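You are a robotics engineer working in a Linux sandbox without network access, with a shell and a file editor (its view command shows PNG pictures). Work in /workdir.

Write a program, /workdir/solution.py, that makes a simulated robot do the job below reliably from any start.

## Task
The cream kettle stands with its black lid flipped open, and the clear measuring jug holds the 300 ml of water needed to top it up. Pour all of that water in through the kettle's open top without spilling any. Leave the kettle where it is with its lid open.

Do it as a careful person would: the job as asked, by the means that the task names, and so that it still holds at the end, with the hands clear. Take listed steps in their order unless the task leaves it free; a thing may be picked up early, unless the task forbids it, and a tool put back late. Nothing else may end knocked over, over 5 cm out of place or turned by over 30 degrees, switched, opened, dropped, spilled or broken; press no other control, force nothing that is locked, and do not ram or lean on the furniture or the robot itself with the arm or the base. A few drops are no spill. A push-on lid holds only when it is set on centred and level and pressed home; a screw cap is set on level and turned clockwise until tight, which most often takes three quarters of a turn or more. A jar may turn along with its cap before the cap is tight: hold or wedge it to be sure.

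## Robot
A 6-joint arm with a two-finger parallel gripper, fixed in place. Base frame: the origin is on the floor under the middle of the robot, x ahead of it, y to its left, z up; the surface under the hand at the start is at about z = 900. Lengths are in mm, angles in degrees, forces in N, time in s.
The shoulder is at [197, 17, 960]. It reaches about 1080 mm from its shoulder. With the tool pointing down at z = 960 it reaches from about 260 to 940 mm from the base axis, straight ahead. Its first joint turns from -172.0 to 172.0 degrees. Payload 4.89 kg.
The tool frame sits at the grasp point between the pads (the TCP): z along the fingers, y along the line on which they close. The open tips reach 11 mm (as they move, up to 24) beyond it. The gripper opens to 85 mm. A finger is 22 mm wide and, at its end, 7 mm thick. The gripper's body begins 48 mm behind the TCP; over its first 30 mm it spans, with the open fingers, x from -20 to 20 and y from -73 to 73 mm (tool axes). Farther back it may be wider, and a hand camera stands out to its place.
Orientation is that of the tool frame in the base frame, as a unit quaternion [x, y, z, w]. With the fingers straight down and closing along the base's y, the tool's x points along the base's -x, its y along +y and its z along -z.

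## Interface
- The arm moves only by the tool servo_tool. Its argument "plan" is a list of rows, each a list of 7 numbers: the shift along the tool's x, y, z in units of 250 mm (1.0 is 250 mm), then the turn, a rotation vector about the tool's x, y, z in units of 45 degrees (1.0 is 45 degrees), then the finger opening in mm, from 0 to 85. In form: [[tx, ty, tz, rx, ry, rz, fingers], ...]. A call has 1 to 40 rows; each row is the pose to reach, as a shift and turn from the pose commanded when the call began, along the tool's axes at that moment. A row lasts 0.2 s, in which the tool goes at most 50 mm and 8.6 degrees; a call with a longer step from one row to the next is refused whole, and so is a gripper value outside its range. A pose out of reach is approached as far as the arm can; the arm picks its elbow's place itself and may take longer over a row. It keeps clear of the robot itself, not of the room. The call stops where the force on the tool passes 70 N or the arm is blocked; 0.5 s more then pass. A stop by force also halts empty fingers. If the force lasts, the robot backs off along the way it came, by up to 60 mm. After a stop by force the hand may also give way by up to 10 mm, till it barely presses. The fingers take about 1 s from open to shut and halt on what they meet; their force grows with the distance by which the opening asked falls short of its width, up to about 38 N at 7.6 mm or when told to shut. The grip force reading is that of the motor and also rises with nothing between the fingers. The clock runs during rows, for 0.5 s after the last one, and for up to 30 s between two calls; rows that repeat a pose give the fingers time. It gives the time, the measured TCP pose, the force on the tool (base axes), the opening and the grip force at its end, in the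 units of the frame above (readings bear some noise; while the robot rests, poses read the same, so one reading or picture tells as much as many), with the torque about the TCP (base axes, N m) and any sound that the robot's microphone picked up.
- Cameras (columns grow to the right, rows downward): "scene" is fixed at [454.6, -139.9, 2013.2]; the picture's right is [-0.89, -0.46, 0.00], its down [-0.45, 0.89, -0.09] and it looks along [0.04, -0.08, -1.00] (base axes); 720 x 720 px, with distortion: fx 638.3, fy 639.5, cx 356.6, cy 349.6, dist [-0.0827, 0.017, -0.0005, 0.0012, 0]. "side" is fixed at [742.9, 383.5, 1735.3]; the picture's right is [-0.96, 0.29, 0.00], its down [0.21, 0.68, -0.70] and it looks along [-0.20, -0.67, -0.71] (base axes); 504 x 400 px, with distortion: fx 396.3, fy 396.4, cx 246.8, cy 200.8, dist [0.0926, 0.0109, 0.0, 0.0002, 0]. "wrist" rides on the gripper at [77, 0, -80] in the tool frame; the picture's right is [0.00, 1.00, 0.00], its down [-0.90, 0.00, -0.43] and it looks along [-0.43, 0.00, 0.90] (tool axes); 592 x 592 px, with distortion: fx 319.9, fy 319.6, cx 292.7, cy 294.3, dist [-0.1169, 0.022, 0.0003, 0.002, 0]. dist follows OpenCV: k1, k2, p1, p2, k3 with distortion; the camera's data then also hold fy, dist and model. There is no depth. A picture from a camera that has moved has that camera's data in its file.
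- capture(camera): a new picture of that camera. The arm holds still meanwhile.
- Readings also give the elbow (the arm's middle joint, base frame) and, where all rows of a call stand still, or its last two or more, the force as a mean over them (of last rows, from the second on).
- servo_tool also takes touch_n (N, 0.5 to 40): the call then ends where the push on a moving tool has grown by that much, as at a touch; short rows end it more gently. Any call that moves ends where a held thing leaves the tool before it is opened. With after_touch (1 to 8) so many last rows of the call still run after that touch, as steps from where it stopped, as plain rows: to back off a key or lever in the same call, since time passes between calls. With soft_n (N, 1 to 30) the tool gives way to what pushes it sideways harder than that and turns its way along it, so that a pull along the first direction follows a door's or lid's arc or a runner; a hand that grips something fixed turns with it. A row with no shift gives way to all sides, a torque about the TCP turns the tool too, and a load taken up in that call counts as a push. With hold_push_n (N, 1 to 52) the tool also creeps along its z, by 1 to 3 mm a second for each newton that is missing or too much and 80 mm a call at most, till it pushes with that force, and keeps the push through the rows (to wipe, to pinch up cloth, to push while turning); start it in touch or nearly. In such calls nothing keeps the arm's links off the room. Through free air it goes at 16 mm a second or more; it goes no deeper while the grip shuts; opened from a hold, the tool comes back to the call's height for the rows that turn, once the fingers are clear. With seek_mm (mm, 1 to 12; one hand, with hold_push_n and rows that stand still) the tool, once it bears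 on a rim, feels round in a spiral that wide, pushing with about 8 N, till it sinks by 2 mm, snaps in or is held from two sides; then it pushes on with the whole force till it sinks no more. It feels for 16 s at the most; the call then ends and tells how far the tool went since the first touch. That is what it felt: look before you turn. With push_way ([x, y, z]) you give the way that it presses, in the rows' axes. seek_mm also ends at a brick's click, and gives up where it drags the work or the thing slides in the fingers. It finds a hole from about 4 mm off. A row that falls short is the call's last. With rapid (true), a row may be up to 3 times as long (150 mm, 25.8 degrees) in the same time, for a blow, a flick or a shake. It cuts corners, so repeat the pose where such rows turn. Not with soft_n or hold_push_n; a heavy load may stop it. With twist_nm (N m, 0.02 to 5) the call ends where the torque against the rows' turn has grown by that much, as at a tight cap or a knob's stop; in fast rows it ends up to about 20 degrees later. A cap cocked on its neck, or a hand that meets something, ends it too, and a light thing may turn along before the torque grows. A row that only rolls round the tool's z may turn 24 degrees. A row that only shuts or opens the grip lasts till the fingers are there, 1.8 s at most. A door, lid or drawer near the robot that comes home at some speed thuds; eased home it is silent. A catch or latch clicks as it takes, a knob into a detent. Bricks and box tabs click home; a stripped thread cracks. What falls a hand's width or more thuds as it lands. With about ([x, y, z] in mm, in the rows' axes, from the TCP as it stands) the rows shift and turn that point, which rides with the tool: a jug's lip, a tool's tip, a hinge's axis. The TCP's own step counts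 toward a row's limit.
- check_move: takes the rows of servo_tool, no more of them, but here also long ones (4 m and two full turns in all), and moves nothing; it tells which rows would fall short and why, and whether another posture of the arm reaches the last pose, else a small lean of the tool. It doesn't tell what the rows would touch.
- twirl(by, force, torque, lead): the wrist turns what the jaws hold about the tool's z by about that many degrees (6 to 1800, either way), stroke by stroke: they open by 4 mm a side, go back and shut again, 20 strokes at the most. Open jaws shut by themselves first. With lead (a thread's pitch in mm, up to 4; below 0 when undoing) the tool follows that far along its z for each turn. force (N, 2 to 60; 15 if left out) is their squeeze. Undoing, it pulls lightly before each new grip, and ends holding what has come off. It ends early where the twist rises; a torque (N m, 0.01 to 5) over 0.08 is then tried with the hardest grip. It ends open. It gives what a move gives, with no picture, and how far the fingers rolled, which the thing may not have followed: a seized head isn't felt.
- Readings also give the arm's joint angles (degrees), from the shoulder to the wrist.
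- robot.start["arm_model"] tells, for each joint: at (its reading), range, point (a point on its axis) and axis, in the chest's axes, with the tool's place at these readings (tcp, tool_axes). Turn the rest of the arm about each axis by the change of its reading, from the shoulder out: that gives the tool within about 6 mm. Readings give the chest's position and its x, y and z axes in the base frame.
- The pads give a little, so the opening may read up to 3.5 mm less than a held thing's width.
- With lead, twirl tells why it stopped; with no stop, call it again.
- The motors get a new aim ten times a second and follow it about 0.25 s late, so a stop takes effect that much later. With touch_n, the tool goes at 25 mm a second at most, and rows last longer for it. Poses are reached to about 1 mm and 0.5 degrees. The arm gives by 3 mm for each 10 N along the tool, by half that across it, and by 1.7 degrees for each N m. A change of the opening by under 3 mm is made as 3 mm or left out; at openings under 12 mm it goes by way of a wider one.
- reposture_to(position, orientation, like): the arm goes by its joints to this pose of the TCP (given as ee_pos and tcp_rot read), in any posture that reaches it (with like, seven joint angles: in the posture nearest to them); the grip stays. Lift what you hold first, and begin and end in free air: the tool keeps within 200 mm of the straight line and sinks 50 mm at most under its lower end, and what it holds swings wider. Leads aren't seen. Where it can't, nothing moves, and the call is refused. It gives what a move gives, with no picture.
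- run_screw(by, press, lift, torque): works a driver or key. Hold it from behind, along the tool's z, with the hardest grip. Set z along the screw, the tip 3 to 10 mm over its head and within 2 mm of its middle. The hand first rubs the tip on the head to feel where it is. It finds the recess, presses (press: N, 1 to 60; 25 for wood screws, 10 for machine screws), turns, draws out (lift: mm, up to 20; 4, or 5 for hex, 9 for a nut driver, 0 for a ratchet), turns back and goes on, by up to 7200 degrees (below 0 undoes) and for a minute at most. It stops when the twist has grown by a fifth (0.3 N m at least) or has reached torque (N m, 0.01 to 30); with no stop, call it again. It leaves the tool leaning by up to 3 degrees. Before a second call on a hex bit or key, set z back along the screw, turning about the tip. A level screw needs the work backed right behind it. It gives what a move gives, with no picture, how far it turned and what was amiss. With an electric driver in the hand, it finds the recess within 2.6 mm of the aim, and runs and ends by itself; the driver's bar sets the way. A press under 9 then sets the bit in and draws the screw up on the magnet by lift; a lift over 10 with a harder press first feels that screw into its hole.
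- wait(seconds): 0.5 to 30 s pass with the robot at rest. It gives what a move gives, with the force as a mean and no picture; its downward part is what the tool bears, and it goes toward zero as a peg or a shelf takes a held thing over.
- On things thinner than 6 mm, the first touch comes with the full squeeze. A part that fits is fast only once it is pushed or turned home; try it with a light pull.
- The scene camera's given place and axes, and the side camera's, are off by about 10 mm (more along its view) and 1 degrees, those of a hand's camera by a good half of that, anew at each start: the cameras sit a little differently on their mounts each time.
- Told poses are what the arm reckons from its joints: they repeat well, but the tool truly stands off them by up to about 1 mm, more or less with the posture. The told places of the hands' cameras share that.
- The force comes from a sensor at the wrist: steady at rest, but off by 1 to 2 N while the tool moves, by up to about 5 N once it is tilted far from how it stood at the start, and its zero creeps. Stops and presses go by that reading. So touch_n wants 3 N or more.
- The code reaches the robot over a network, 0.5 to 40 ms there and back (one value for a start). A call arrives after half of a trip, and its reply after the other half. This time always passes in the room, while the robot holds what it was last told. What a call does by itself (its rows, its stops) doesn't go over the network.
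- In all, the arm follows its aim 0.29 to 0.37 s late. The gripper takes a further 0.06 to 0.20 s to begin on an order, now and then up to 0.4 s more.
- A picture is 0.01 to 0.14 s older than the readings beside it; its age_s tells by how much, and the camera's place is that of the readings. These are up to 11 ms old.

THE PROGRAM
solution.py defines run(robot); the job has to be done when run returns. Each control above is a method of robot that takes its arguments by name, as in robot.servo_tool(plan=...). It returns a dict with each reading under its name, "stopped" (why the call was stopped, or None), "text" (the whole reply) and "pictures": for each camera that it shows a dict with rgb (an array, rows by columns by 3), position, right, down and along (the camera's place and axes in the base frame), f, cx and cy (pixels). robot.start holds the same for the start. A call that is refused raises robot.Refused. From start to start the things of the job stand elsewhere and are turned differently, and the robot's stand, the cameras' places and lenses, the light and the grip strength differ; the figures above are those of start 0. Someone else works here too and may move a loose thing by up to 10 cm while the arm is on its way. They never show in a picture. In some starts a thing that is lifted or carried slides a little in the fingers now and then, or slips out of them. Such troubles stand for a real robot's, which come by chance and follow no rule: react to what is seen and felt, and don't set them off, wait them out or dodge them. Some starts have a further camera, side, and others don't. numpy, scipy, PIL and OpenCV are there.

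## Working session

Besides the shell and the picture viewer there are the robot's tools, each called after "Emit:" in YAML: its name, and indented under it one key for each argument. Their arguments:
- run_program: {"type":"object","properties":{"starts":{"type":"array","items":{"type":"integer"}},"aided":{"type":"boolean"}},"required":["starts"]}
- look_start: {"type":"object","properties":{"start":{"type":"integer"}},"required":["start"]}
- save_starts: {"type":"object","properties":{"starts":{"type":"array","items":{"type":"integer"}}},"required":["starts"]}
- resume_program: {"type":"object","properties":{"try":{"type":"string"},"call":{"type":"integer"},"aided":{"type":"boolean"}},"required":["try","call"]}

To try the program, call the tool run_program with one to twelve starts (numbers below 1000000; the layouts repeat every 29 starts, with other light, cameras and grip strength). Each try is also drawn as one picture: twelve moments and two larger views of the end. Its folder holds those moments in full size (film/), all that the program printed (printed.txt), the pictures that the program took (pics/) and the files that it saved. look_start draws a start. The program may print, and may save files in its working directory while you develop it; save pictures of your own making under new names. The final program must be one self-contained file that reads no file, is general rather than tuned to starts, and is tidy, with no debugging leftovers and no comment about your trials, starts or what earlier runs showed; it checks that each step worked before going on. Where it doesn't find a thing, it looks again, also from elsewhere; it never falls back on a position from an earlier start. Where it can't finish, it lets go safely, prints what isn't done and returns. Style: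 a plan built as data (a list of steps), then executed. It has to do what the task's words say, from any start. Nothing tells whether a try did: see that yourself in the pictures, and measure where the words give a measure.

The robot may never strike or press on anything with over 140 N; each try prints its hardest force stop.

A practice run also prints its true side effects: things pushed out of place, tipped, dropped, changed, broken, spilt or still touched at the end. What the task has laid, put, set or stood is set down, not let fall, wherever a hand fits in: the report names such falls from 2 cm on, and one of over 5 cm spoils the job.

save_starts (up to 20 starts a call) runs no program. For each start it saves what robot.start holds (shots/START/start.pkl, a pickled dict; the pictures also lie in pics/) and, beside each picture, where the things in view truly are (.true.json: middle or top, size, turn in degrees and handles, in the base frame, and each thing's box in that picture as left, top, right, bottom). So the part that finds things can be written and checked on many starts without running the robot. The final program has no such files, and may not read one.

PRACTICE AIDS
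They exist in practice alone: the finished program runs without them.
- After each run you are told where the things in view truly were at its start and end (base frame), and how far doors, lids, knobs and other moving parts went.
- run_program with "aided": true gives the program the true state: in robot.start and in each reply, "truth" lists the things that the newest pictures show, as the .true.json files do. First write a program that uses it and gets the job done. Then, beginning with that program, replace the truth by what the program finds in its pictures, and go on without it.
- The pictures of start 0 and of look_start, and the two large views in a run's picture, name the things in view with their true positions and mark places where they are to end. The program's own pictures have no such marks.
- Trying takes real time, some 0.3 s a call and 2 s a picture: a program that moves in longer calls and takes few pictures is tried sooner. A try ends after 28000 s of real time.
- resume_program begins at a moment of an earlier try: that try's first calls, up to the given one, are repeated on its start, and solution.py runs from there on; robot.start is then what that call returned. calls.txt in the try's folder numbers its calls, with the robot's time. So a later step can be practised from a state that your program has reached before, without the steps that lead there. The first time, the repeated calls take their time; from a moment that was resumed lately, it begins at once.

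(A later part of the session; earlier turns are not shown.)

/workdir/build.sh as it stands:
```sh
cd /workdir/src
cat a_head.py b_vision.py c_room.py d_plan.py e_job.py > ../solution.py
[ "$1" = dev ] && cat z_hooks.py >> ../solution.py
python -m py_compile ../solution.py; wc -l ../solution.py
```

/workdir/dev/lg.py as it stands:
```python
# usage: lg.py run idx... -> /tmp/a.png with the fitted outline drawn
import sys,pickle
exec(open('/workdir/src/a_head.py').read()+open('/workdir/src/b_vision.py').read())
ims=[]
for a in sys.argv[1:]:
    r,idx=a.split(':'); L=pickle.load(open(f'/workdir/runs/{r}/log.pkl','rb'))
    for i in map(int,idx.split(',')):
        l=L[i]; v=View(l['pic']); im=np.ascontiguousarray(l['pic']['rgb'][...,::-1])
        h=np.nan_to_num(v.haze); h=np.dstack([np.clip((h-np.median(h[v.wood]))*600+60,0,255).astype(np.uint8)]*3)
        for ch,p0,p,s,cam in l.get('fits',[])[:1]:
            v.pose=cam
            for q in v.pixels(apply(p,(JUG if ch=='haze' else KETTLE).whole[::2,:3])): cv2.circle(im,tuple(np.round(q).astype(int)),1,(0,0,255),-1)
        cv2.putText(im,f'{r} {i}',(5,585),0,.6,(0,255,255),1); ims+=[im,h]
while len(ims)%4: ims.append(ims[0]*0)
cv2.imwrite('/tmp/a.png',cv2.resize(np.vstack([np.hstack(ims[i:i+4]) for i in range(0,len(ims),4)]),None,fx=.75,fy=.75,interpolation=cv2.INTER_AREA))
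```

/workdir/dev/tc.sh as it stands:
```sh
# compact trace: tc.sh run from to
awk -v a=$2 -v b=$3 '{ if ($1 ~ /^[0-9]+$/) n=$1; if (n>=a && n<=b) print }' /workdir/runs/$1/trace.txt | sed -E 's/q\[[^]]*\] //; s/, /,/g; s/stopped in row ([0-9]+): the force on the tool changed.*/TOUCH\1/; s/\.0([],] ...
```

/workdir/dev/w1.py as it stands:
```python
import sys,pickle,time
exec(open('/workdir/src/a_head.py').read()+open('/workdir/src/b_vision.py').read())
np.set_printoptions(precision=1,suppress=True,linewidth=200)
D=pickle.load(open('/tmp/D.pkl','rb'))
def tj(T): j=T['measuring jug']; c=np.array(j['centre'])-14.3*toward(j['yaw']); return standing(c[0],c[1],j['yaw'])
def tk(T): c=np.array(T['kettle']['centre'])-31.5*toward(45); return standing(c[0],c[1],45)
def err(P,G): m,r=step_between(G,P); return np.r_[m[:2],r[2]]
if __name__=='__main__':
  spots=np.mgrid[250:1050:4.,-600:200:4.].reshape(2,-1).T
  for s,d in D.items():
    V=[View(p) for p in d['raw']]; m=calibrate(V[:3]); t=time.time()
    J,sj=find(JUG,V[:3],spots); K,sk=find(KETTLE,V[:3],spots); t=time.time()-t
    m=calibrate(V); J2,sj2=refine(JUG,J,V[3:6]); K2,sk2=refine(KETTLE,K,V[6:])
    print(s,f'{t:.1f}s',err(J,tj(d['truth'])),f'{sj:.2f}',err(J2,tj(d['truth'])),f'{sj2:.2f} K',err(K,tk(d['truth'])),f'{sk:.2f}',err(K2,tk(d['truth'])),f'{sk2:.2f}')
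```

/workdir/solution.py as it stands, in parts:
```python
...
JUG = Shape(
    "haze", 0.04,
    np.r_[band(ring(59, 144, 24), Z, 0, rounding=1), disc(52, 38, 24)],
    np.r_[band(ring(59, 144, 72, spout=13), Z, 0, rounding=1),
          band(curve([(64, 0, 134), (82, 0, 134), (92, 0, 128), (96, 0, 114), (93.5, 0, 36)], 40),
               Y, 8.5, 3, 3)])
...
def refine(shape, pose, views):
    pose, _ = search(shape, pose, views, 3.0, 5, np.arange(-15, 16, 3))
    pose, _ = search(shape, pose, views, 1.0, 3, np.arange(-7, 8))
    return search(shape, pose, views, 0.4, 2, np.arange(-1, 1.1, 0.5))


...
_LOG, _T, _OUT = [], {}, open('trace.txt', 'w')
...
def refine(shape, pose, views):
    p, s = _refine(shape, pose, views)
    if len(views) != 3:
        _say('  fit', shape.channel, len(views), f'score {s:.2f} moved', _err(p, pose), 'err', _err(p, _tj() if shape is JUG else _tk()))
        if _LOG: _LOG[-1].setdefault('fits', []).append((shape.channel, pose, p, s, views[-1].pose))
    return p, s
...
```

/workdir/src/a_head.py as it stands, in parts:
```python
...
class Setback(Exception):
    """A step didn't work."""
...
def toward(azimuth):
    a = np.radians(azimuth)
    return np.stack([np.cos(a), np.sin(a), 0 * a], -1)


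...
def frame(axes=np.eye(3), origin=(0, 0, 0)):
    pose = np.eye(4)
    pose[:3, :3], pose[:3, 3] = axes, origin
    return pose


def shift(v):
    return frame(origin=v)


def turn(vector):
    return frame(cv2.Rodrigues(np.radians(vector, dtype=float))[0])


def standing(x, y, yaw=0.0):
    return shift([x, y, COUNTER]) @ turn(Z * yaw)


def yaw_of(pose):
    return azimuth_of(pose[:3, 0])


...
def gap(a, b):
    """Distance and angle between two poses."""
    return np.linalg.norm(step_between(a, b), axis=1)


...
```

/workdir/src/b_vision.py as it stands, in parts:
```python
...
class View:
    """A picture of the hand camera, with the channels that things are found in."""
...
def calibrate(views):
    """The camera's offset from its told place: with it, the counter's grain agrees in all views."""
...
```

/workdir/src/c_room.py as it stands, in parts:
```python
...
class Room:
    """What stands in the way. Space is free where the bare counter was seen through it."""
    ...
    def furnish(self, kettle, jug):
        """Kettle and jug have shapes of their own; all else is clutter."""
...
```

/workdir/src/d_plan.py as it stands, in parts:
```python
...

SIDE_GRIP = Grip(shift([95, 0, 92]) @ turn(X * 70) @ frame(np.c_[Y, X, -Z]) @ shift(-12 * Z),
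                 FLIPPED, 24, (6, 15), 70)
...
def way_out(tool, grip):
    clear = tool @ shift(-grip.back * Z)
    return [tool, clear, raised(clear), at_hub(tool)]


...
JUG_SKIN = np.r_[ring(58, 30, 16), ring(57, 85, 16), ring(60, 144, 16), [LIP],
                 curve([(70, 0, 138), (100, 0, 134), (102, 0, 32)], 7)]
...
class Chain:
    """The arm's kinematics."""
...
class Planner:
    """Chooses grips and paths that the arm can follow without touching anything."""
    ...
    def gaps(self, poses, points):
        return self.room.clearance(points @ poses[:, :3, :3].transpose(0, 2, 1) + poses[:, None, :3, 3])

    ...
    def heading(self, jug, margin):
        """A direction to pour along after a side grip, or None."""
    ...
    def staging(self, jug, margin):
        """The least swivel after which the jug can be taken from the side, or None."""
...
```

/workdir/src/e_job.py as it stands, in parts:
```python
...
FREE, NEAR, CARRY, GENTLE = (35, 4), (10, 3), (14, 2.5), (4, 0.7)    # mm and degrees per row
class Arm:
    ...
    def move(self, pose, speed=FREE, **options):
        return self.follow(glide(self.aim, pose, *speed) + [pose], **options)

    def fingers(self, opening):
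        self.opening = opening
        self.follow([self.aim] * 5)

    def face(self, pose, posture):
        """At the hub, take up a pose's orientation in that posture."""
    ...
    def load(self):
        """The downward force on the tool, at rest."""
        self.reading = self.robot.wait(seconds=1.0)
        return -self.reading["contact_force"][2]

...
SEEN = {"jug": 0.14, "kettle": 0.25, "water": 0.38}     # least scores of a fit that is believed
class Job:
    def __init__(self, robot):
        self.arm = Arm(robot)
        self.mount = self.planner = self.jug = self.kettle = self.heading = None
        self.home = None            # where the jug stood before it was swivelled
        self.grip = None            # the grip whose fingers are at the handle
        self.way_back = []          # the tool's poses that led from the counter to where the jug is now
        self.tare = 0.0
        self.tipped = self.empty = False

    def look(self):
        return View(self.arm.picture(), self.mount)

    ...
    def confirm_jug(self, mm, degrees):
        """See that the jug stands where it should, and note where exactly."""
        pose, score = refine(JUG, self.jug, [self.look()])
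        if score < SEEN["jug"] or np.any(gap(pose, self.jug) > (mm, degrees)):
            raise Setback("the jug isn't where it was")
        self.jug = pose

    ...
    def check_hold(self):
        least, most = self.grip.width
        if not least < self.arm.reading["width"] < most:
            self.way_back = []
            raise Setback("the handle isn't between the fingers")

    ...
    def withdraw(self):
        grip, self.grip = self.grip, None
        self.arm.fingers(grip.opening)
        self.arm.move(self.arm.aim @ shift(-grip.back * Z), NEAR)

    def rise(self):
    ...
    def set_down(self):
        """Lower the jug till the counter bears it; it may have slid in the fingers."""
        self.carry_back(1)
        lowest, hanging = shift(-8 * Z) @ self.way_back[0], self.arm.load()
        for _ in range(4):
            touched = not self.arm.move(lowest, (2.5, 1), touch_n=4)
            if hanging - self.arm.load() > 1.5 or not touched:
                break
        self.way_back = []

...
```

View /workdir/runs/012_start108/film.png

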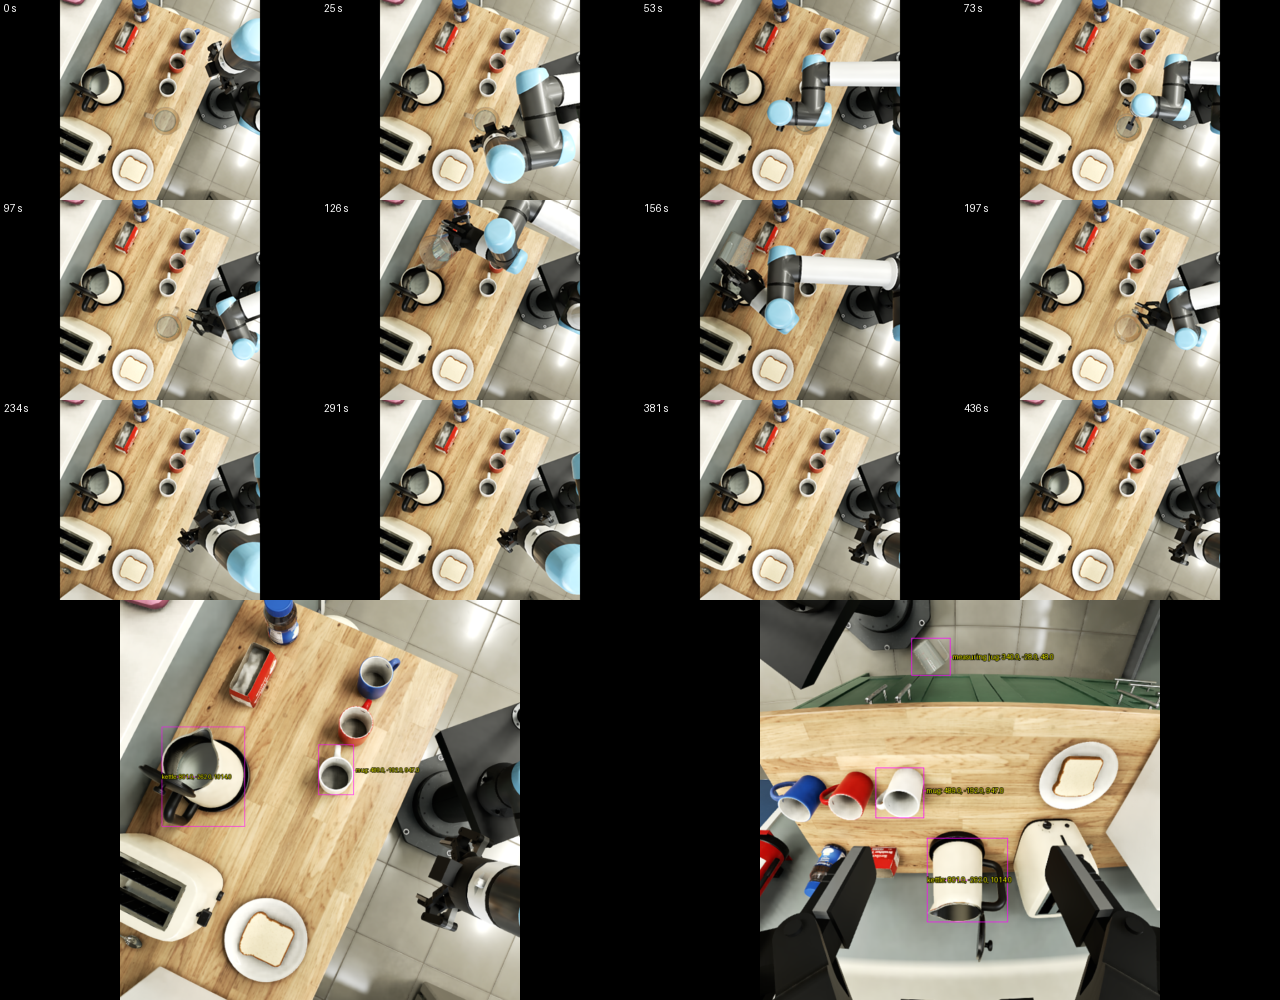

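```bash
cd /workdir && sh dev/tc.sh 012_start107 26 82 | cut -c1-190; echo =====; grep -v '^  [0-9]' runs/012_start109/trace.txt | head -40; grep -E 'fit|found|water' runs/012_start10[0-6]/trace.txt runs/012_start111/trace.txt | grep -v STEP | awk '{print $1,$2,$3,$4,$5,$6}' | sed 's/runs.012_start//; s/.trace.txt://' | awk '{ if ($1!=p) {printf "\n%s ",$1; p=$1}; if ($2=="fit") printf "%s%s:%s ",substr($3,1,1),$4,$6; else if ($2=="found") printf "%s:%s ",$3,$4; else printf "W:%s ",$4 }'
```

```text
  26 servo23 t76.4 p[515.7,-19.2,1147.9] F[-0.2,-0.4,0.1] M[0.06,-0.03,-0.02] w46.3 jug [570,31,972] y-137.0 t0 intool [  7.3   0.1 167.9] 
  fit haze 1 score 0.21 moved [-1.3  0.7  0. ] err [-3.2 -2.   1.5]
  28 servo2 t77.6 p[515.3,-19.3,1150.1] F[0,0.1,-0.5] M[-0.03,0,-0.02] w46.3 jug [570,31,972] y-137.0 t0 intool [  7.   -0.1 170.1] 
STEP take the jug by its handle
  29 servo10 t80.3 p[429.5,59.9,1299.4] F[0.3,-0.8,0] M[0.11,0.03,0] w24.5 jug [570,31,972] y-137.0 t0 intool [   1.5 -116.5  319.6] 
  30 repos0 t85.7 p[429.6,59.9,1299.6] F[0.8,1.5,2.4] M[0.13,0.24,-0.25] w24.5 jug [570,31,972] y-137.0 t0 intool [-260.7    1.6  218.8] 
  31 servo8 t87.9 p[459.8,32.7,1150.7] F[0.7,1.4,2.9] M[0.15,0.28,-0.23] w24.5 jug [570,31,972] y-137.0 t0 intool [-133.9    3.3  130.5] 
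  32 servo22 t94.6 p[459.5,32.7,1020.9] F[0.4,1.6,2.3] M[0.1,0.24,-0.19] w24.5 jug [570,31,972] y-137.0 t0 intool [-12.    3.2  85.9] 
  fit haze 1 score 0.31 moved [2.1 2.1 0.5] err [-1.1  0.2  2. ]
  34 wait0 t96.3 p[459.5,32.7,1020.9] F[0.3,1.5,2.4] M[0.12,0.24,-0.18] w24.5 jug [570,31,972] y-137.0 t0 intool [-12.    3.2  85.9] 
  35 servo5 t97.9 p[472.2,15.5,1013.3] F[0.5,1.6,3] M[0.16,0.31,-0.22] w24.5 jug [570,31,972] y-137.0 t0 intool [-12.1   0.4  63.5] 
  36 servo9 t101.0 p[505.9,-17.9,996.9] F[0.8,1.5,2.4] M[0.1,0.26,-0.23] w24.5 jug [570,31,972] y-137.0 t0 intool [-13.1   0.7  13.3] 
  37 servo5 t103.2 p[505.9,-17.7,997.3] F[1.5,1.7,4.1] M[0.44,-0.22,-0.25] w10.1 jug [570,31,973] y-137.0 t0 intool [-13.5  -0.3  13.5] 
STEP lift and weigh the jug
  38 servo13 t106.4 p[505.6,-18.3,1025.6] F[0.9,1.3,-2.7] M[-0.18,0.53,-0.26] w9.6 jug [570,30,998] y-137.0 t3 intool [-12.7   0.8  13.7] 
  39 wait0 t107.9 p[505.6,-18.3,1025.6] F[0.8,1.2,-2.8] M[-0.18,0.52,-0.24] w9.6 jug [570,30,998] y-137.0 t3 intool [-12.7   0.8  13.7] 
STEP bring the jug to the kettle
  40 servo22 t112.9 p[506.7,-17.5,1208.1] F[0.4,1.3,-1.7] M[-0.1,0.6,-0.2] w10.1 jug [571,31,1180] y-137.0 t3 intool [-13.2   0.8  13.7] 
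  41 servo15 t116.8 p[445.9,-116.8,1208.4] F[0.9,1.5,-2] M[-0.15,0.62,-0.24] w10.1 jug [506,-63,1180] y-132.0 t3 intool [-13.6  -0.1  13.5] 
  fit dark 1 score 0.44 moved [ 2.5  1.2 -0. ] err [ 1.4  1.  -0.5]
STEP pour the water into the kettle
  43 wait0 t118.5 p[445.9,-117,1208.7] F[0.6,1.6,-1.9] M[-0.16,0.6,-0.24] w10.1 jug [506,-64,1180] y-132.0 t3 intool [-12.7   0.5  13.8] 
  44 servo26 t124.3 p[512.1,-316.3,1267.7] F[0.9,2.1,-2.2] M[0,0.42,-0.29] w10.1 jug [553,-286,1199] y-133.0 t38 intool [-13.    0.1  13.4] 
  45 servo15 t127.9 p[593.1,-329.5,1285.2] F[0.4,1.2,-1.6] M[0.16,0.36,-0.15] w9.6 jug [625,-309,1209] y-134.0 t48 intool [-13.6   0.1  13.3] 
  46 servo40 t136.5 p[623.4,-293.9,1290.9] F[1.9,0.8,-0.1] M[0.33,0.23,-0.3] w9.6 jug [634,-299,1207] y-137.0 t71 intool [-13.2   0.2  13.1] 
  47 servo40 t145.1 p[666.2,-243.9,1305.8] F[1.9,0.6,1.3] M[0.37,0.12,-0.29] w9.6 jug [654,-274,1227] y67.0 t95 intool [-12.6   0.4  13.7] 
  48 servo17 t149.1 p[685.4,-220.7,1310] F[2.4,0.5,1.8] M[0.44,0.13,-0.31] w9.6 jug [665,-261,1238] y56.0 t105 intool [-13.1  -0.8  13.8] 
  49 wait0 t153.6 p[685.4,-220.8,1310] F[2.4,0.5,1.8] M[0.44,0.12,-0.33] w9.6 jug [665,-261,1238] y56.0 t105 intool [-13.2   0.2  13.8] 
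  50 servo24 t159.0 p[592.6,-329.1,1285.3] F[1.7,1.1,0.9] M[0.17,0.29,-0.3] w9.6 jug [625,-308,1209] y-133.0 t47 intool [-13.5  -0.   13.9] 
  51 servo11 t161.8 p[512.3,-316.6,1267.8] F[1.5,0.9,1.5] M[0.22,0.36,-0.23] w9.6 jug [553,-286,1200] y-133.0 t37 intool [-13.3   0.6  13.9] 
  52 servo26 t167.7 p[445.6,-117.1,1208.6] F[0.5,0.4,1.2] M[0.09,0.39,-0.12] w9.6 jug [506,-64,1181] y-133.0 t2 intool [-12.8   0.9  13.2] 
  53 wait0 t169.2 p[445.6,-117.1,1208.6] F[0.7,0.4,1.1] M[0.09,0.39,-0.13] w9.6 jug [506,-64,1181] y-133.0 t2 intool [-12.6   0.3  13.9] 
  fit dark 1 score 0.45 moved [1.8 0.4 0.5] err [0.7 0.3 0. ]
STEP set the jug down
  55 servo15 t172.9 p[506.2,-18.3,1208.4] F[0.7,1.2,1.6] M[0.09,0.4,-0.19] w9.6 jug [570,30,1181] y-137.0 t2 intool [-12.6  -0.1  13.3] 
  56 servo22 t177.9 p[505.5,-18.3,1026.3] F[0.7,1.2,1.7] M[0.14,0.43,-0.2] w9.6 jug [570,30,999] y-137.0 t2 intool [-13.3   0.8  14.1] 
  57 wait0 t179.4 p[505.5,-18.3,1026.4] F[0.6,1.4,1.7] M[0.12,0.43,-0.21] w9.6 jug [570,30,999] y-137.0 t2 intool [-13.4   0.8  14.1] 
  58 servo25 t183.4 p[505.5,-18.1,1000.5] F[0.6,1.3,2.3] M[0.16,0.31,-0.23] w9.6 jug [569,31,974] y-137.0 t2 intool [-12.7   0.4  13.2] TOUCH17
  59 wait0 t184.9 p[505.3,-17.9,1001.2] F[0.4,0.8,4.3] M[0.3,0.1,-0.26] w9.6 jug [569,31,974] y-137.0 t2 intool [-13.3   0.3  13.7] 
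  60 servo5 t186.9 p[505.3,-17.9,1001.2] F[0.5,1.2,2.3] M[0.12,0.22,-0.21] w23.5 jug [569,31,972] y-137.0 t0 intool [-17.3   1.1  14.5] 
  61 servo12 t189.9 p[459.2,28.3,1024.8] F[0.7,0.9,3.1] M[0.22,0.29,-0.18] w23.5 jug [569,31,972] y-137.0 t0 intool [-17.    1.5  83.8] 
  fit haze 1 score 0.29 moved [ 0.7 -0.1 -1.5] err [-1.1  0.7  0.5]
STEP see that the jug is empty
  water 1 0.14
  64 servo16 t193.9 p[460.3,29.1,1150.4] F[1.1,1.8,2.1] M[0.07,0.23,-0.33] w23.5 jug [569,31,972] y-137.0 t0 intool [-135.1    3.2  126.8] 
STEP swivel the jug back
  65 servo9 t196.4 p[433.1,62.4,1299.9] F[0.5,1.3,2.2] M[0.1,0.2,-0.22] w45.6 jug [569,31,972] y-137.0 t0 intool [-260.7    4.8  218.4] 
  66 repos0 t202.9 p[430,60.1,1300.2] F[-0.1,-0.3,-0.3] M[0.06,-0.01,-0.02] w45.6 jug [569,31,972] y-137.0 t0 intool [   1.2 -116.2  320.2] 
  67 servo10 t205.6 p[515,-21.5,1149.7] F[-0.3,-0.1,0.6] M[0.02,-0.05,0.01] w45.6 jug [569,31,972] y-137.0 t0 intool [  4.8   2.1 169.7] 
  68 servo2 t206.6 p[515.1,-21.3,1147.7] F[-0.1,-0.3,0.5] M[0.03,-0.02,0.01] w45.6 jug [569,31,972] y-137.0 t0 intool [  5.    2.  167.7] 
  fit haze 1 score 0.25 moved [-1.   1.  -1.5] err [-2.2  1.7 -1. ]
  70 wait0 t208.2 p[515.1,-21.3,1147.8] F[-0.1,-0.3,0.5] M[0.04,-0.02,0.01] w45.6 jug [569,31,972] y-137.0 t0 intool [  5.    2.  167.8] 
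  71 servo16 t212.1 p[514.6,-20.1,1057.9] F[-0.3,-0.7,0.6] M[0.1,-0.04,0.01] w45.6 jug [475,28,972] y-137.0 t0 intool [77.6 60.8 78.2] 
  72 servo9 t215.1 p[514.8,-20.4,1007.6] F[0.2,-0.2,0.9] M[0.02,0.01,0.01] w45.6 jug [475,28,972] y-137.0 t0 intool [77.8 61.1 27.9] 
  73 servo5 t217.7 p[515.3,-19.6,1010.7] F[0.9,2.2,7] M[0.61,0.44,-0.25] w5.3 jug [473,9,974] y-121.0 t2 intool [89.8 24.9 30.5] 
EXC Setback("the handle isn't between the fingers")
  74 servo5 t220.4 p[515.5,-19.7,1010.9] F[-0.6,-0.3,0] M[0.04,-0.09,-0.02] w46.1 jug [473,10,972] y-123.0 t0 intool [89.5 28.2 31.9] 
  75 servo23 t225.6 p[515.1,-20,1147.8] F[0,-1.3,-0.7] M[0.18,-0.01,-0.02] w46.1 jug [473,10,972] y-123.0 t0 intool [ 88.   29.2 168.4] 
  76 servo2 t226.6 p[514.9,-19.8,1150] F[0.1,-0.3,-0.3] M[0.05,0.02,-0.01] w46.1 jug [473,10,972] y-123.0 t0 intool [ 88.   28.9 170.5] 
  77 servo10 t229.2 p[430,59.5,1299.6] F[0.4,-0.4,-0.3] M[0.06,0.04,-0.02] w46.1 jug [473,10,972] y-123.0 t0 intool [ 76.7 -86.8 319.8] 
STEP find the jug and the kettle
  78 servo2 t230.8 p[430,59.5,1299.6] F[0.4,-0.5,-0.1] M[0.07,0.04,-0.02] w84.7 jug [473,10,972] y-123.0 t0 intool [ 76.9 -87.4 319.6] 
  79 repos0 t231.9 p[429.9,60,1299.7] F[-0.7,0.3,0.3] M[-0.06,-0.08,-0.06] w84.7 jug [473,10,972] y-123.0 t0 intool [ 136.4 -105.6  293.5] 
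  80 servo12 t234.9 p[452,-158.5,1374.5] F[-0.2,1.3,-0.1] M[-0.18,-0.02,-0.08] w84.7 jug [473,10,972] y-123.0 t0 intool [ 87.7 101.8 385.2] 
  82 servo18 t239.1 p[475.2,-117.6,1361.4] F[-0.6,-0.3,0.7] M[0.05,-0.09,-0.01] w84.7 jug [473,10,972] y-123.0 t0 intool [100.6  46.8 372.8] 
=====
STEP find the jug and the kettle
  found kettle 0.51 [ 816.4 -326.6] 42 err [-3.3  7.1 -2.5]
  found jug 0.21 [ 686.  -219.4] 132 err [ 2.   5.2 -3. ]
  fit haze 2 score 0.32 moved [-2.9 -4.7  4.5] err [-1.1  0.7  1.5]
  found jug 0.32 [ 691.4 -218.4] 136 err [-1.1  0.7  1.5]
  found kettle 0.52 [ 821. -329.] 44 err [-1.7  2.1 -1.5]
STEP swivel the jug's handle within reach
  fit haze 1 score 0.13 moved [-4.7  7.9 -6. ] err [-6.1  8.5 -4.5]
EXC Setback("the jug isn't where it was")
STEP find the jug and the kettle
  found kettle 0.52 [ 819.6 -328.4] 44 err [-2.3  3.5 -1. ]
  found jug 0.22 [ 688. -219.] 134 err [ 0.9  3.5 -1.5]
  fit haze 2 score 0.32 moved [-2.1 -2.7  1. ] err [-1.3  0.8 -0.5]
  found jug 0.32 [ 691.4 -218.6] 134 err [-1.3  0.8 -0.5]
  found kettle 0.53 [ 820.6 -329. ] 44 err [-2.   2.4 -1. ]
STEP swivel the jug's handle within reach
  fit haze 1 score 0.13 moved [-0.5  8.9 -5. ] err [-1.7  9.8 -5.5]
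EXC Setback("the jug isn't where it was")
STEP find the jug and the kettle
  found kettle 0.52 [ 820.4 -329.4] 44 err [-2.4  2.3 -1. ]
  found jug 0.23 [ 688. -219.] 134 err [ 0.9  3.5 -1. ]
  fit haze 2 score 0.32 moved [-2.4 -1.9  0.5] err [-1.5  1.7 -0.5]
  found jug 0.32 [ 691.  -219.4] 134 err [-1.5  1.7 -0.5]
  found kettle 0.52 [ 821.8 -329.4] 44 err [-1.5  1.3 -1. ]
STEP swivel the jug's handle within reach
  fit haze 1 score 0.20 moved [0.8 0.  0. ] err [-0.7  1.7 -0.5]
  fit haze 1 score 0.20 moved [ 0.1  2.1 -1.5] err [ 0.6 -1.1  0.5]
STEP take the jug by its handle
  fit haze 1 score 0.19 moved [0.6 3.  0. ] err [1.2 1.9 0.5]
STEP lift and weigh the jug
STEP bring the jug to the kettle
  fit dark 1 score 0.36 moved [-0.3  0.3  1. ] err [-1.7  1.6  0. ]
STEP pour the water into the kettle
  fit dark 1 score 0.41 moved [-0.8 -0.3  1.5] err [-2.3  1.   0.5]
STEP set the jug down
  fit haze 1 score 0.20 moved [ 1.4 -3.5  0.5] err [ 1.2  0.7 -3. ]
STEP see that the jug is empty
  water 1 0.07
STEP swivel the jug back
  fit haze 1 score 0.23 moved [-0.2  0.7  2. ] err [ 1.   1.4 -1. ]

100 kettle:0.56 jug:0.32 h2:0.31 jug:0.31 kettle:0.57 h1:0.48 h1:0.51 h1:0.26 d1:0.38 d1:0.39 h1:0.29 W:0.11 h1:0.50 h1:0.50 
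101 kettle:0.56 jug:0.33 h2:0.31 jug:0.31 kettle:0.56 h1:0.51 h1:0.52 h1:0.28 d1:0.38 d1:0.38 h1:0.29 W:0.16 h1:0.52 h1:0.50 
102 kettle:0.51 jug:0.22 h2:0.30 jug:0.30 kettle:0.52 h1:0.42 h1:0.46 h1:0.26 d1:0.39 d1:0.41 h1:0.25 W:0.18 h1:0.46 h1:0.42 
103 kettle:0.55 jug:0.26 h2:0.31 jug:0.31 kettle:0.55 h1:0.46 h1:0.47 h1:0.31 d1:0.43 d1:0.44 h1:0.31 W:0.10 h1:0.44 h1:0.43 
104 kettle:0.56 jug:0.29 h2:0.30 jug:0.30 kettle:0.57 h1:0.44 h1:0.48 h1:0.31 d1:0.40 d1:0.39 h1:0.31 W:0.18 h1:0.48 h1:0.46 
105 kettle:0.56 jug:0.30 h2:0.35 jug:0.35 kettle:0.57 h1:0.29 d1:0.39 d1:0.42 h1:0.32 W:0.17 
106 kettle:0.50 jug:0.31 h2:0.31 jug:0.31 kettle:0.51 h1:0.50 h1:0.40 h1:0.27 d1:0.37 d1:0.39 h1:0.30 W:0.15 h1:0.40 h1:0.48 
111 kettle:0.55 jug:0.25 h2:0.36 jug:0.36 kettle:0.57 h1:0.49 h1:0.52 h1:0.29 d1:0.40 d1:0.41 h1:0.30 W:0.18 h1:0.51 h1:0.49 
```

```bash
cd /workdir/dev && python lg.py 012_start108:8,9 012_start110:8,9 012_start109:4,5
```

```text
(no output)
```

View /tmp/a.png

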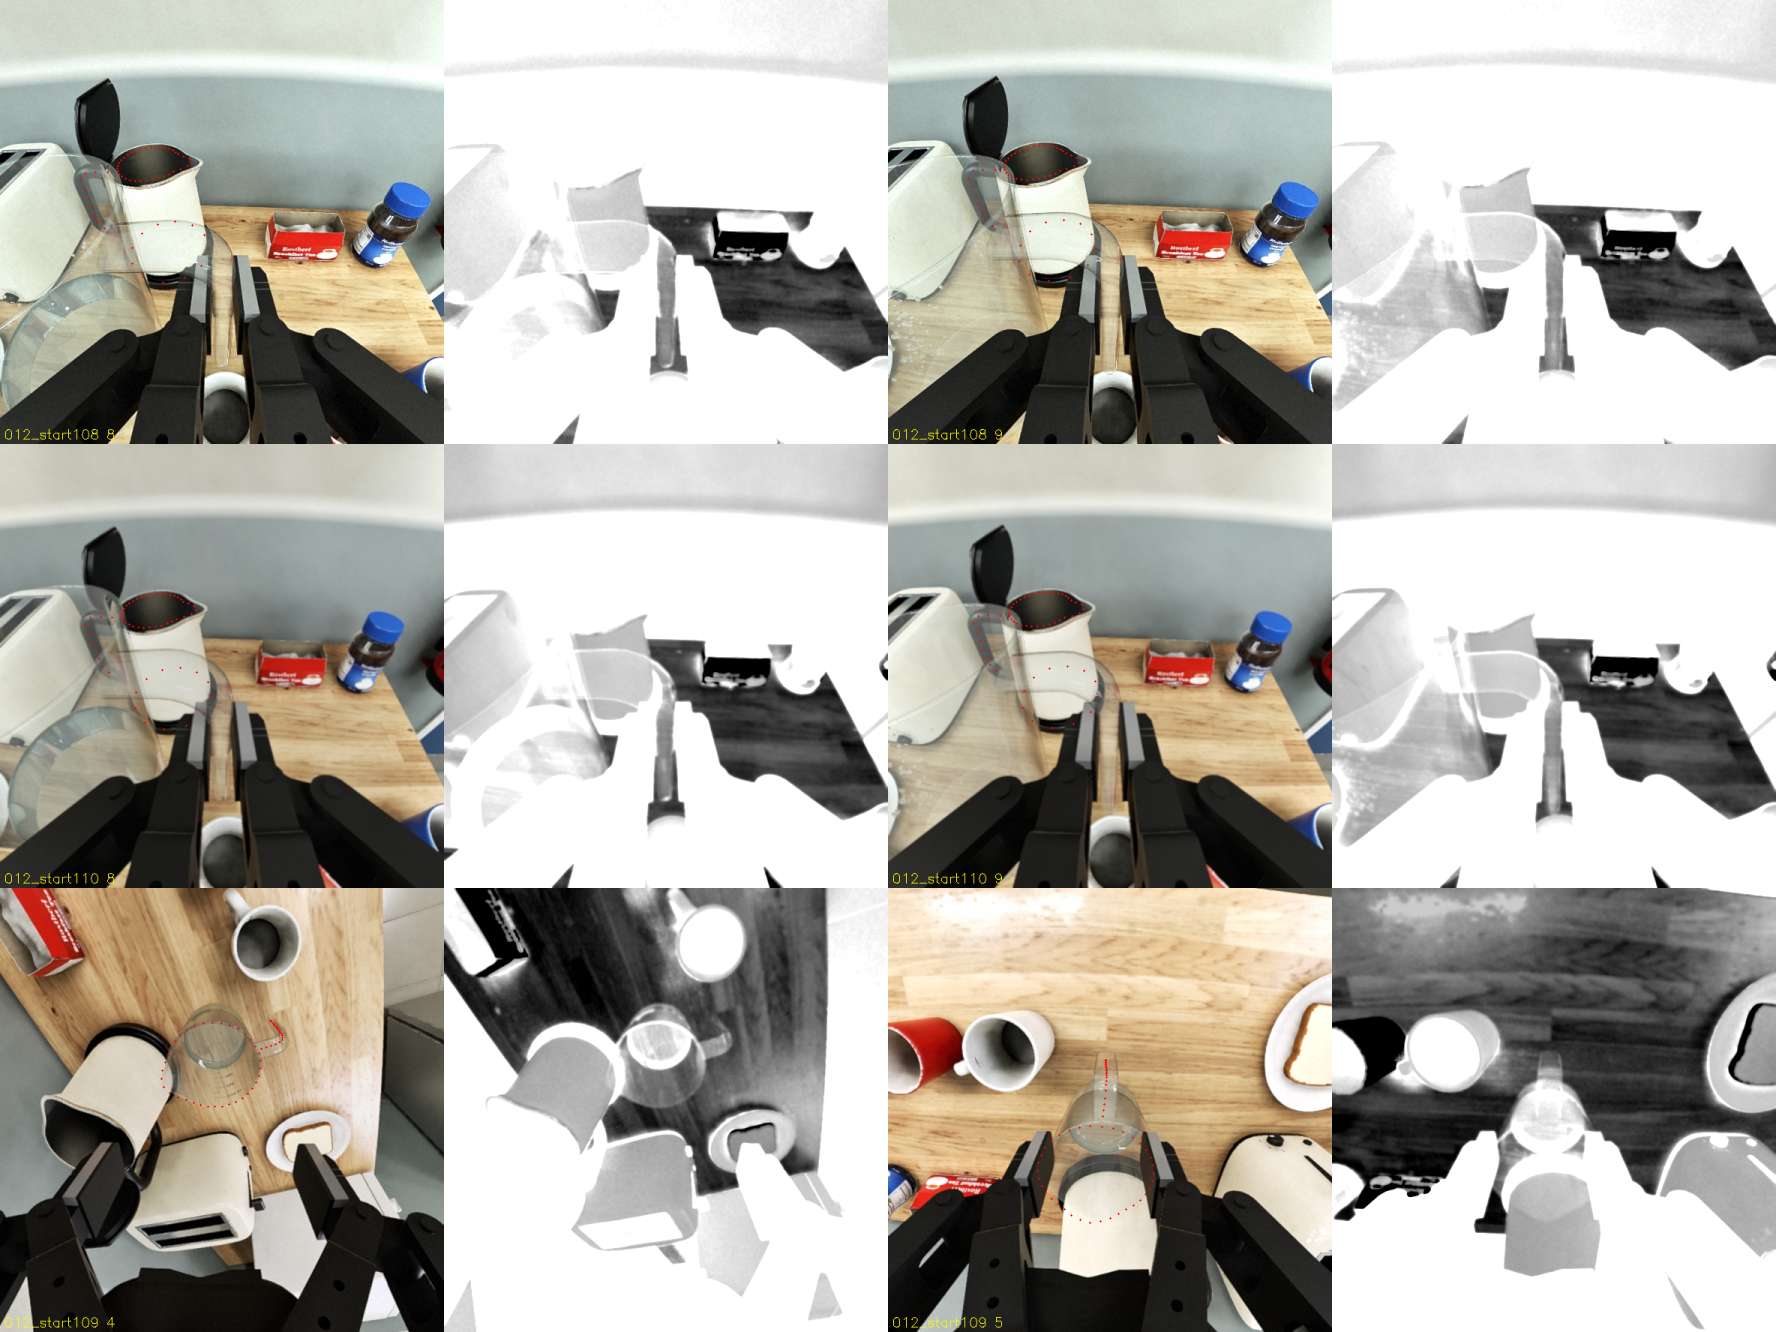

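```bash
cd /workdir && cat > dev/slides.py <<'E'
import sys,re,glob,numpy as np
for f in sorted(sum([glob.glob(f'/workdir/runs/{a}/trace.txt') for a in sys.argv[1:]],[])):
    step='';prev=None;pj=None;out=[];mt=0
    for l in open(f):
        if l.startswith('STEP'): step=l[5:17].strip()
        m=re.match(r'\s+(\d+) (\S+) t(\S+) p\[(.*?)\].* w(\S+) q.*jug \[(.*?)\] y(\S+) t(\d+) intool \[(.*?)\]',l)
        if not m: continue
        w=float(m[5]); it=np.array(m[9].split(),float); j=np.array(m[6].split(','),float); held=(6<w<15 or 17<w<23.2) and np.linalg.norm(it)<45
        if held and prev is not None and np.linalg.norm(it-prev)>2.5: out.append(f'{m[1]}:{step}:slide{np.round(it-prev).astype(int).tolist()}t{m[8]}')
        if not held and prev is None and pj is not None and np.linalg.norm(j-pj)>6: out.append(f'{m[1]}:{step}:MOVED{(j-pj).astype(int).tolist()}from{np.round(pit).astype(int).tolist()}to{np.round(it).astype(int).tolist()}')
        prev=it if held else None; pj=j; pit=it
    print(f.split('/')[-2],*out[:6])
E
python dev/slides.py '010*' '012*'; cat dev/w6.py; cat dev/w5.py | head -40
```

```text
010_start1
010_start6
012_start100 47:pour the wat:slide[-1, 0, -5]t95 50:pour the wat:slide[-4, 0, -2]t47
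012_start101
012_start102 56:set the jug:slide[-5, 1, 2]t3
012_start103 41:bring the ju:slide[-6, 0, 0]t4 42:bring the ju:slide[-4, 0, 1]t5 49:pour the wat:slide[3, 1, 0]t105
012_start104 47:pour the wat:slide[-3, 0, 2]t95
012_start105 31:pour the wat:slide[-2, 0, -3]t71 35:pour the wat:slide[-5, 0, 2]t47 37:pour the wat:slide[-5, 0, 1]t3
012_start106 38:lift and wei:slide[-10, 1, 1]t3 51:pour the wat:slide[3, -1, 3]t37 52:pour the wat:slide[-1, 0, 5]t3
012_start107 71:swivel the j:MOVED[-94, -3, 0]from[5, 2, 168]to[78, 61, 78] 73:swivel the j:MOVED[-2, -19, 2]from[78, 61, 28]to[90, 25, 30]
012_start108 40:bring the ju:slide[-14, 0, 3]t6 47:pour the wat:slide[0, -1, -2]t95 67:set the jug:MOVED[-44, 20, 10]from[-31, -2, 21]to[-33, 10, 13] 69:set the jug:MOVED[-21, 17, 102]from[-33, 10, 13]to[-31, 13, 7] 70:set the jug:MOVED[-14, 78, 149]from[-31, 13, 7]to[-31, 13, 8] 71:find the jug:MOVED[-17, -4, -11]from[-31, 13, 8]to[-7, -5, 0]
012_start109 81:bring the ju:slide[-3, 1, 0]t3 85:pour the wat:slide[-5, 0, 1]t38
012_start110 40:bring the ju:slide[-7, 0, 1]t5 44:pour the wat:slide[-4, 0, 2]t38 65:set the jug:MOVED[-38, 11, 10]from[-29, -3, 20]to[-30, 10, 13] 67:set the jug:MOVED[-21, 17, 94]from[-30, 10, 13]to[-28, 13, 6] 68:set the jug:MOVED[-137, 19, 151]from[-28, 13, 6]to[-28, 12, 6] 69:find the jug:MOVED[-17, 1, -7]from[-28, 12, 6]to[-6, -5, 1]
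012_start111
exec(open('w1.py').read().split("if __name__")[0]); exec(open('../src/c_room.py').read()); exec(open('../src/d_plan.py').read())
rng=np.random.default_rng(0)
for s,d in D.items():
    V=[View(p) for p in d['raw'][:6]]; calibrate(V); J0=tj(d['truth']); K=tk(d['truth'])
    R=Room(V); R.furnish(K,J0); P=Planner(Chain(pickle.load(open(f'../shots/{s}/start.pkl','rb'))),R); out=[]
    for i in range(8):
        J=J0
        while i:
            J=standing(*(J0[:3,3]+toward(rng.uniform(0,360))*rng.uniform(40,100))[:2],yaw_of(J0)+rng.uniform(-20,20))
            if P.gaps(J[None],JUG_SKIN).min()>8 and J[:3,3]@R.inward>R.front+55: break
        t=time.time(); r=P.heading(J,10); txt='direct'
        if r is None:
            e=P.staging(J,10)
            txt=f'{gap(J,e[1][-1])[0]:.0f}mm/{yaw_of(e[1][-1]):.0f}' if e else f'FAIL{(J-K)[:3,3]@K[:3,:2]}{yaw_of(J):.0f}'
        out.append(f'{txt}({time.time()-t:.0f}s)')
    print(s,*out,flush=True)
exec(open('w1.py').read().split("if __name__")[0])
ms=[]
for s,i in ((26,1),(20,2),(27,1),(25,1),(11,3),(13,5)):
    im=D[s]['raw'][i]['rgb']; v=View(D[s]['raw'][i])
    r,g,b=cv2.split(cv2.GaussianBlur(im.astype(np.float32),(0,0),.9)+10)
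    sat=np.log(r/b); c=(sat>.35)&(g>b)&(g>.62*r)&(g>100)
    h=v.haze-np.median(v.haze[c]); hue=np.log(r/g)-.4*sat; hue-=np.median(hue[c]); print(s,np.median(v.haze[c]),np.median(sat[c]),np.median(g[c]))
    a=cv2.applyColorMap(np.clip((h+.2)*255/.8,0,255).astype(np.uint8),cv2.COLORMAP_TURBO)
    hh=cv2.applyColorMap(np.clip((hue+.2)*255/.4,0,255).astype(np.uint8),cv2.COLORMAP_TURBO)
    w=ndimage.binary_opening((abs(h)<.17)&(abs(hue)<.07),iterations=2)
    m=im[...,::-1].copy(); m[w]=m[w]*.5+[0,120,0]
    ms.append(cv2.resize(np.vstack([a,hh,m]),(330,990),interpolation=cv2.INTER_AREA))
cv2.imwrite('/tmp/a.png',np.hstack(ms))
```

```bash
cd /workdir/dev && cat > x1.py <<'E'
exec(open('w1.py').read().split("if __name__")[0]); exec(open('../src/c_room.py').read()); exec(open('../src/d_plan.py').read())
lean,zz=float(sys.argv[1]),float(sys.argv[2])
SIDE_GRIP=SIDE_GRIP._replace(pose=shift([95,0,zz])@turn(X*lean)@frame(np.c_[Y,X,-Z])@shift(-12*Z))
rng=np.random.default_rng(0)
for s,d in D.items():
    V=[View(p) for p in d['raw'][:6]]; calibrate(V); J0=tj(d['truth']); K=tk(d['truth'])
    R=Room(V); R.furnish(K,J0); P=Planner(Chain(pickle.load(open(f'../shots/{s}/start.pkl','rb'))),R); out=[]
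    for i in range(int(sys.argv[3])):
        J=J0
        while i:
            J=standing(*(J0[:3,3]+toward(rng.uniform(0,360))*rng.uniform(40,100))[:2],yaw_of(J0))
            if P.gaps(J[None],JUG_SKIN).min()>8 and J[:3,3]@R.inward>R.front+55: break
        t=time.time(); r=P.heading(J,10); txt='direct'
        if r is None:
            e=P.staging(J,10)
            txt=f'{gap(J,e[1][-1])[0]:.0f}mm/{yaw_of(e[1][-1]):.0f}' if e else f'FAIL{(J-K)[:3,3]@K[:3,:2]}{yaw_of(J):.0f}'
        out.append(f'{txt}({time.time()-t:.0f}s)')
    print(s,*out,flush=True)
E
(timeout 550 python x1.py 70 92 3 > /tmp/o70.txt &  timeout 550 python x1.py 90 104 3 > /tmp/o90.txt; wait); cat /tmp/o70.txt; echo; cat /tmp/o90.txt
```

```text
0 60mm/-135(0s) 108mm/-135(0s) 30mm/-135(0s)
11 0mm/-135(0s) FAIL[ 41.  185.3]-51(4s) 67mm/-135(0s)
13 30mm/-135(0s) 85mm/-135(0s) FAIL[ 49. 201.]-46(3s)
15 335mm/-135(1s) FAIL[-214.5   47.3]-112(4s) 390mm/-135(1s)
2 67mm/-135(0s) 67mm/-135(0s) 0mm/-135(0s)
20 60mm/-135(0s) FAIL[-27.3 207.5]143(4s) 95mm/-135(0s)
22 127mm/-135(0s) FAIL[-73.5 147.8]135(8s) 42mm/-135(0s)
25 0mm/-135(0s) 42mm/-135(0s) 0mm/-135(0s)
26 0mm/-135(0s) 30mm/-135(0s) 30mm/-135(0s)
27 42mm/-135(0s) 0mm/-135(0s) 0mm/-135(0s)
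5 60mm/-135(0s) FAIL[ 14.9 192. ]-65(7s) FAIL[ 43.9 194.8]-65(5s)
6 direct(0s) direct(0s) direct(0s)

0 60mm/-135(0s) 108mm/-135(0s) 30mm/-135(0s)
11 0mm/-135(0s) FAIL[ 41.  185.3]-51(3s) 67mm/-135(0s)
13 30mm/-135(0s) 85mm/-135(0s) FAIL[ 49. 201.]-46(3s)
15 335mm/-135(1s) FAIL[-214.5   47.3]-112(4s) 390mm/-135(1s)
2 60mm/-135(0s) 67mm/-135(0s) 0mm/-135(0s)
20 60mm/-135(0s) FAIL[-27.3 207.5]143(3s) 95mm/-135(0s)
22 127mm/-135(0s) FAIL[-73.5 147.8]135(7s) 42mm/-135(0s)
25 0mm/-115(0s) 42mm/-135(0s) 0mm/-135(0s)
26 0mm/-135(0s) 30mm/-135(0s) 30mm/-135(0s)
27 42mm/-135(0s) 0mm/-135(0s) 0mm/-135(0s)
5 60mm/-135(0s) FAIL[ 14.9 192. ]-65(7s) FAIL[ 43.9 194.8]-65(5s)
6 direct(0s) direct(0s) direct(0s)
```

```bash
cd /workdir && cp -r src src_v1 && python - <<'E'
def edit(p,*pairs):
    s=open(p).read()
    for a,b in pairs:
        assert s.count(a)==1,(s.count(a),a); s=s.replace(a,b)
    open(p,'w').write(s)
edit('src/d_plan.py',
('shift([95, 0, 92]) @ turn(X * 70) @ frame(np.c_[Y, X, -Z]) @ shift(-12 * Z)','shift([95, 0, 103]) @ frame(np.c_[Z, X, Y]) @ shift(-12 * Z)'))
edit('src/e_job.py',
('''        grip, self.grip = self.grip, None
        self.arm.fingers(grip.opening)
        self.arm.move(self.arm.aim @ shift(-grip.back * Z), NEAR)
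''','''        self.arm.fingers(self.grip.opening)
        self.arm.move(self.arm.aim @ shift(-self.grip.back * Z), NEAR)
        self.arm.fingers(0)
        if self.arm.reading["width"] > 2:
            raise Setback("the jug came along with the hand")
        self.arm.fingers(self.grip.opening)
        self.grip = None
'''),
('''        lowest, hanging = shift(-8 * Z) @ self.way_back[0], self.arm.load()
''','''        taken, hanging = self.way_back[0], self.arm.load()
'''),
('self.arm.move(lowest, (2.5, 1), touch_n=4)','self.arm.move(shift(-8 * Z) @ taken, (2.5, 1), touch_n=4)'),
('''                break
        self.way_back = []
''','''                break
        self.way_back = []
        self.arm.fingers(SIDE_GRIP.opening)
        self.arm.move(shift(-5 * Z) @ taken, GENTLE)
'''))
E
python - <<'E'
exec(open('/workdir/src/a_head.py').read())
print((turn(X*90)@frame(np.c_[Y,X,-Z])).round(2))
E
cat > /tmp/exp.py <<'E'

def _grasp(self, grip):
    _, before, above, _ = way_out(self.jug @ grip.pose, grip)
    self.arm.opening = grip.opening
    self.arm.face(above, grip.posture)
    self.arm.move(above)
    def probe(tag):
        refine(JUG, self.jug, [self.look()]); _LOG[-1]['tag'] = tag
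    side = grip is SIDE_GRIP
    if side: probe('side_above')
    self.arm.move(before, NEAR)
    if side: probe('side70')
    else: self.confirm_jug(12, 10); _LOG[-1]['tag'] = 'top140'
    self.tare = self.arm.load()
    self.arm.move(self.jug @ grip.pose @ shift(-(40 if side else 65) * Z), NEAR); probe('side40' if side else 'top65')
    self.grip = grip
    if not self.arm.move(self.jug @ grip.pose, NEAR, touch_n=5):
        raise Setback("the fingers met something")
    probe('side0' if side else 'top0')
    self.arm.fingers(0)
    self.check_hold()
Job.grasp = _grasp
SEEN['jug'] = 0.05
E
sh build.sh dev; cat /tmp/exp.py >> solution.py; rm -rf __pycache__
```

```text
[[ 0.  1.  0.  0.]
 [ 0.  0.  1.  0.]
 [ 1.  0. -0.  0.]
 [ 0.  0.  0.  1.]]
944 ../solution.py
```

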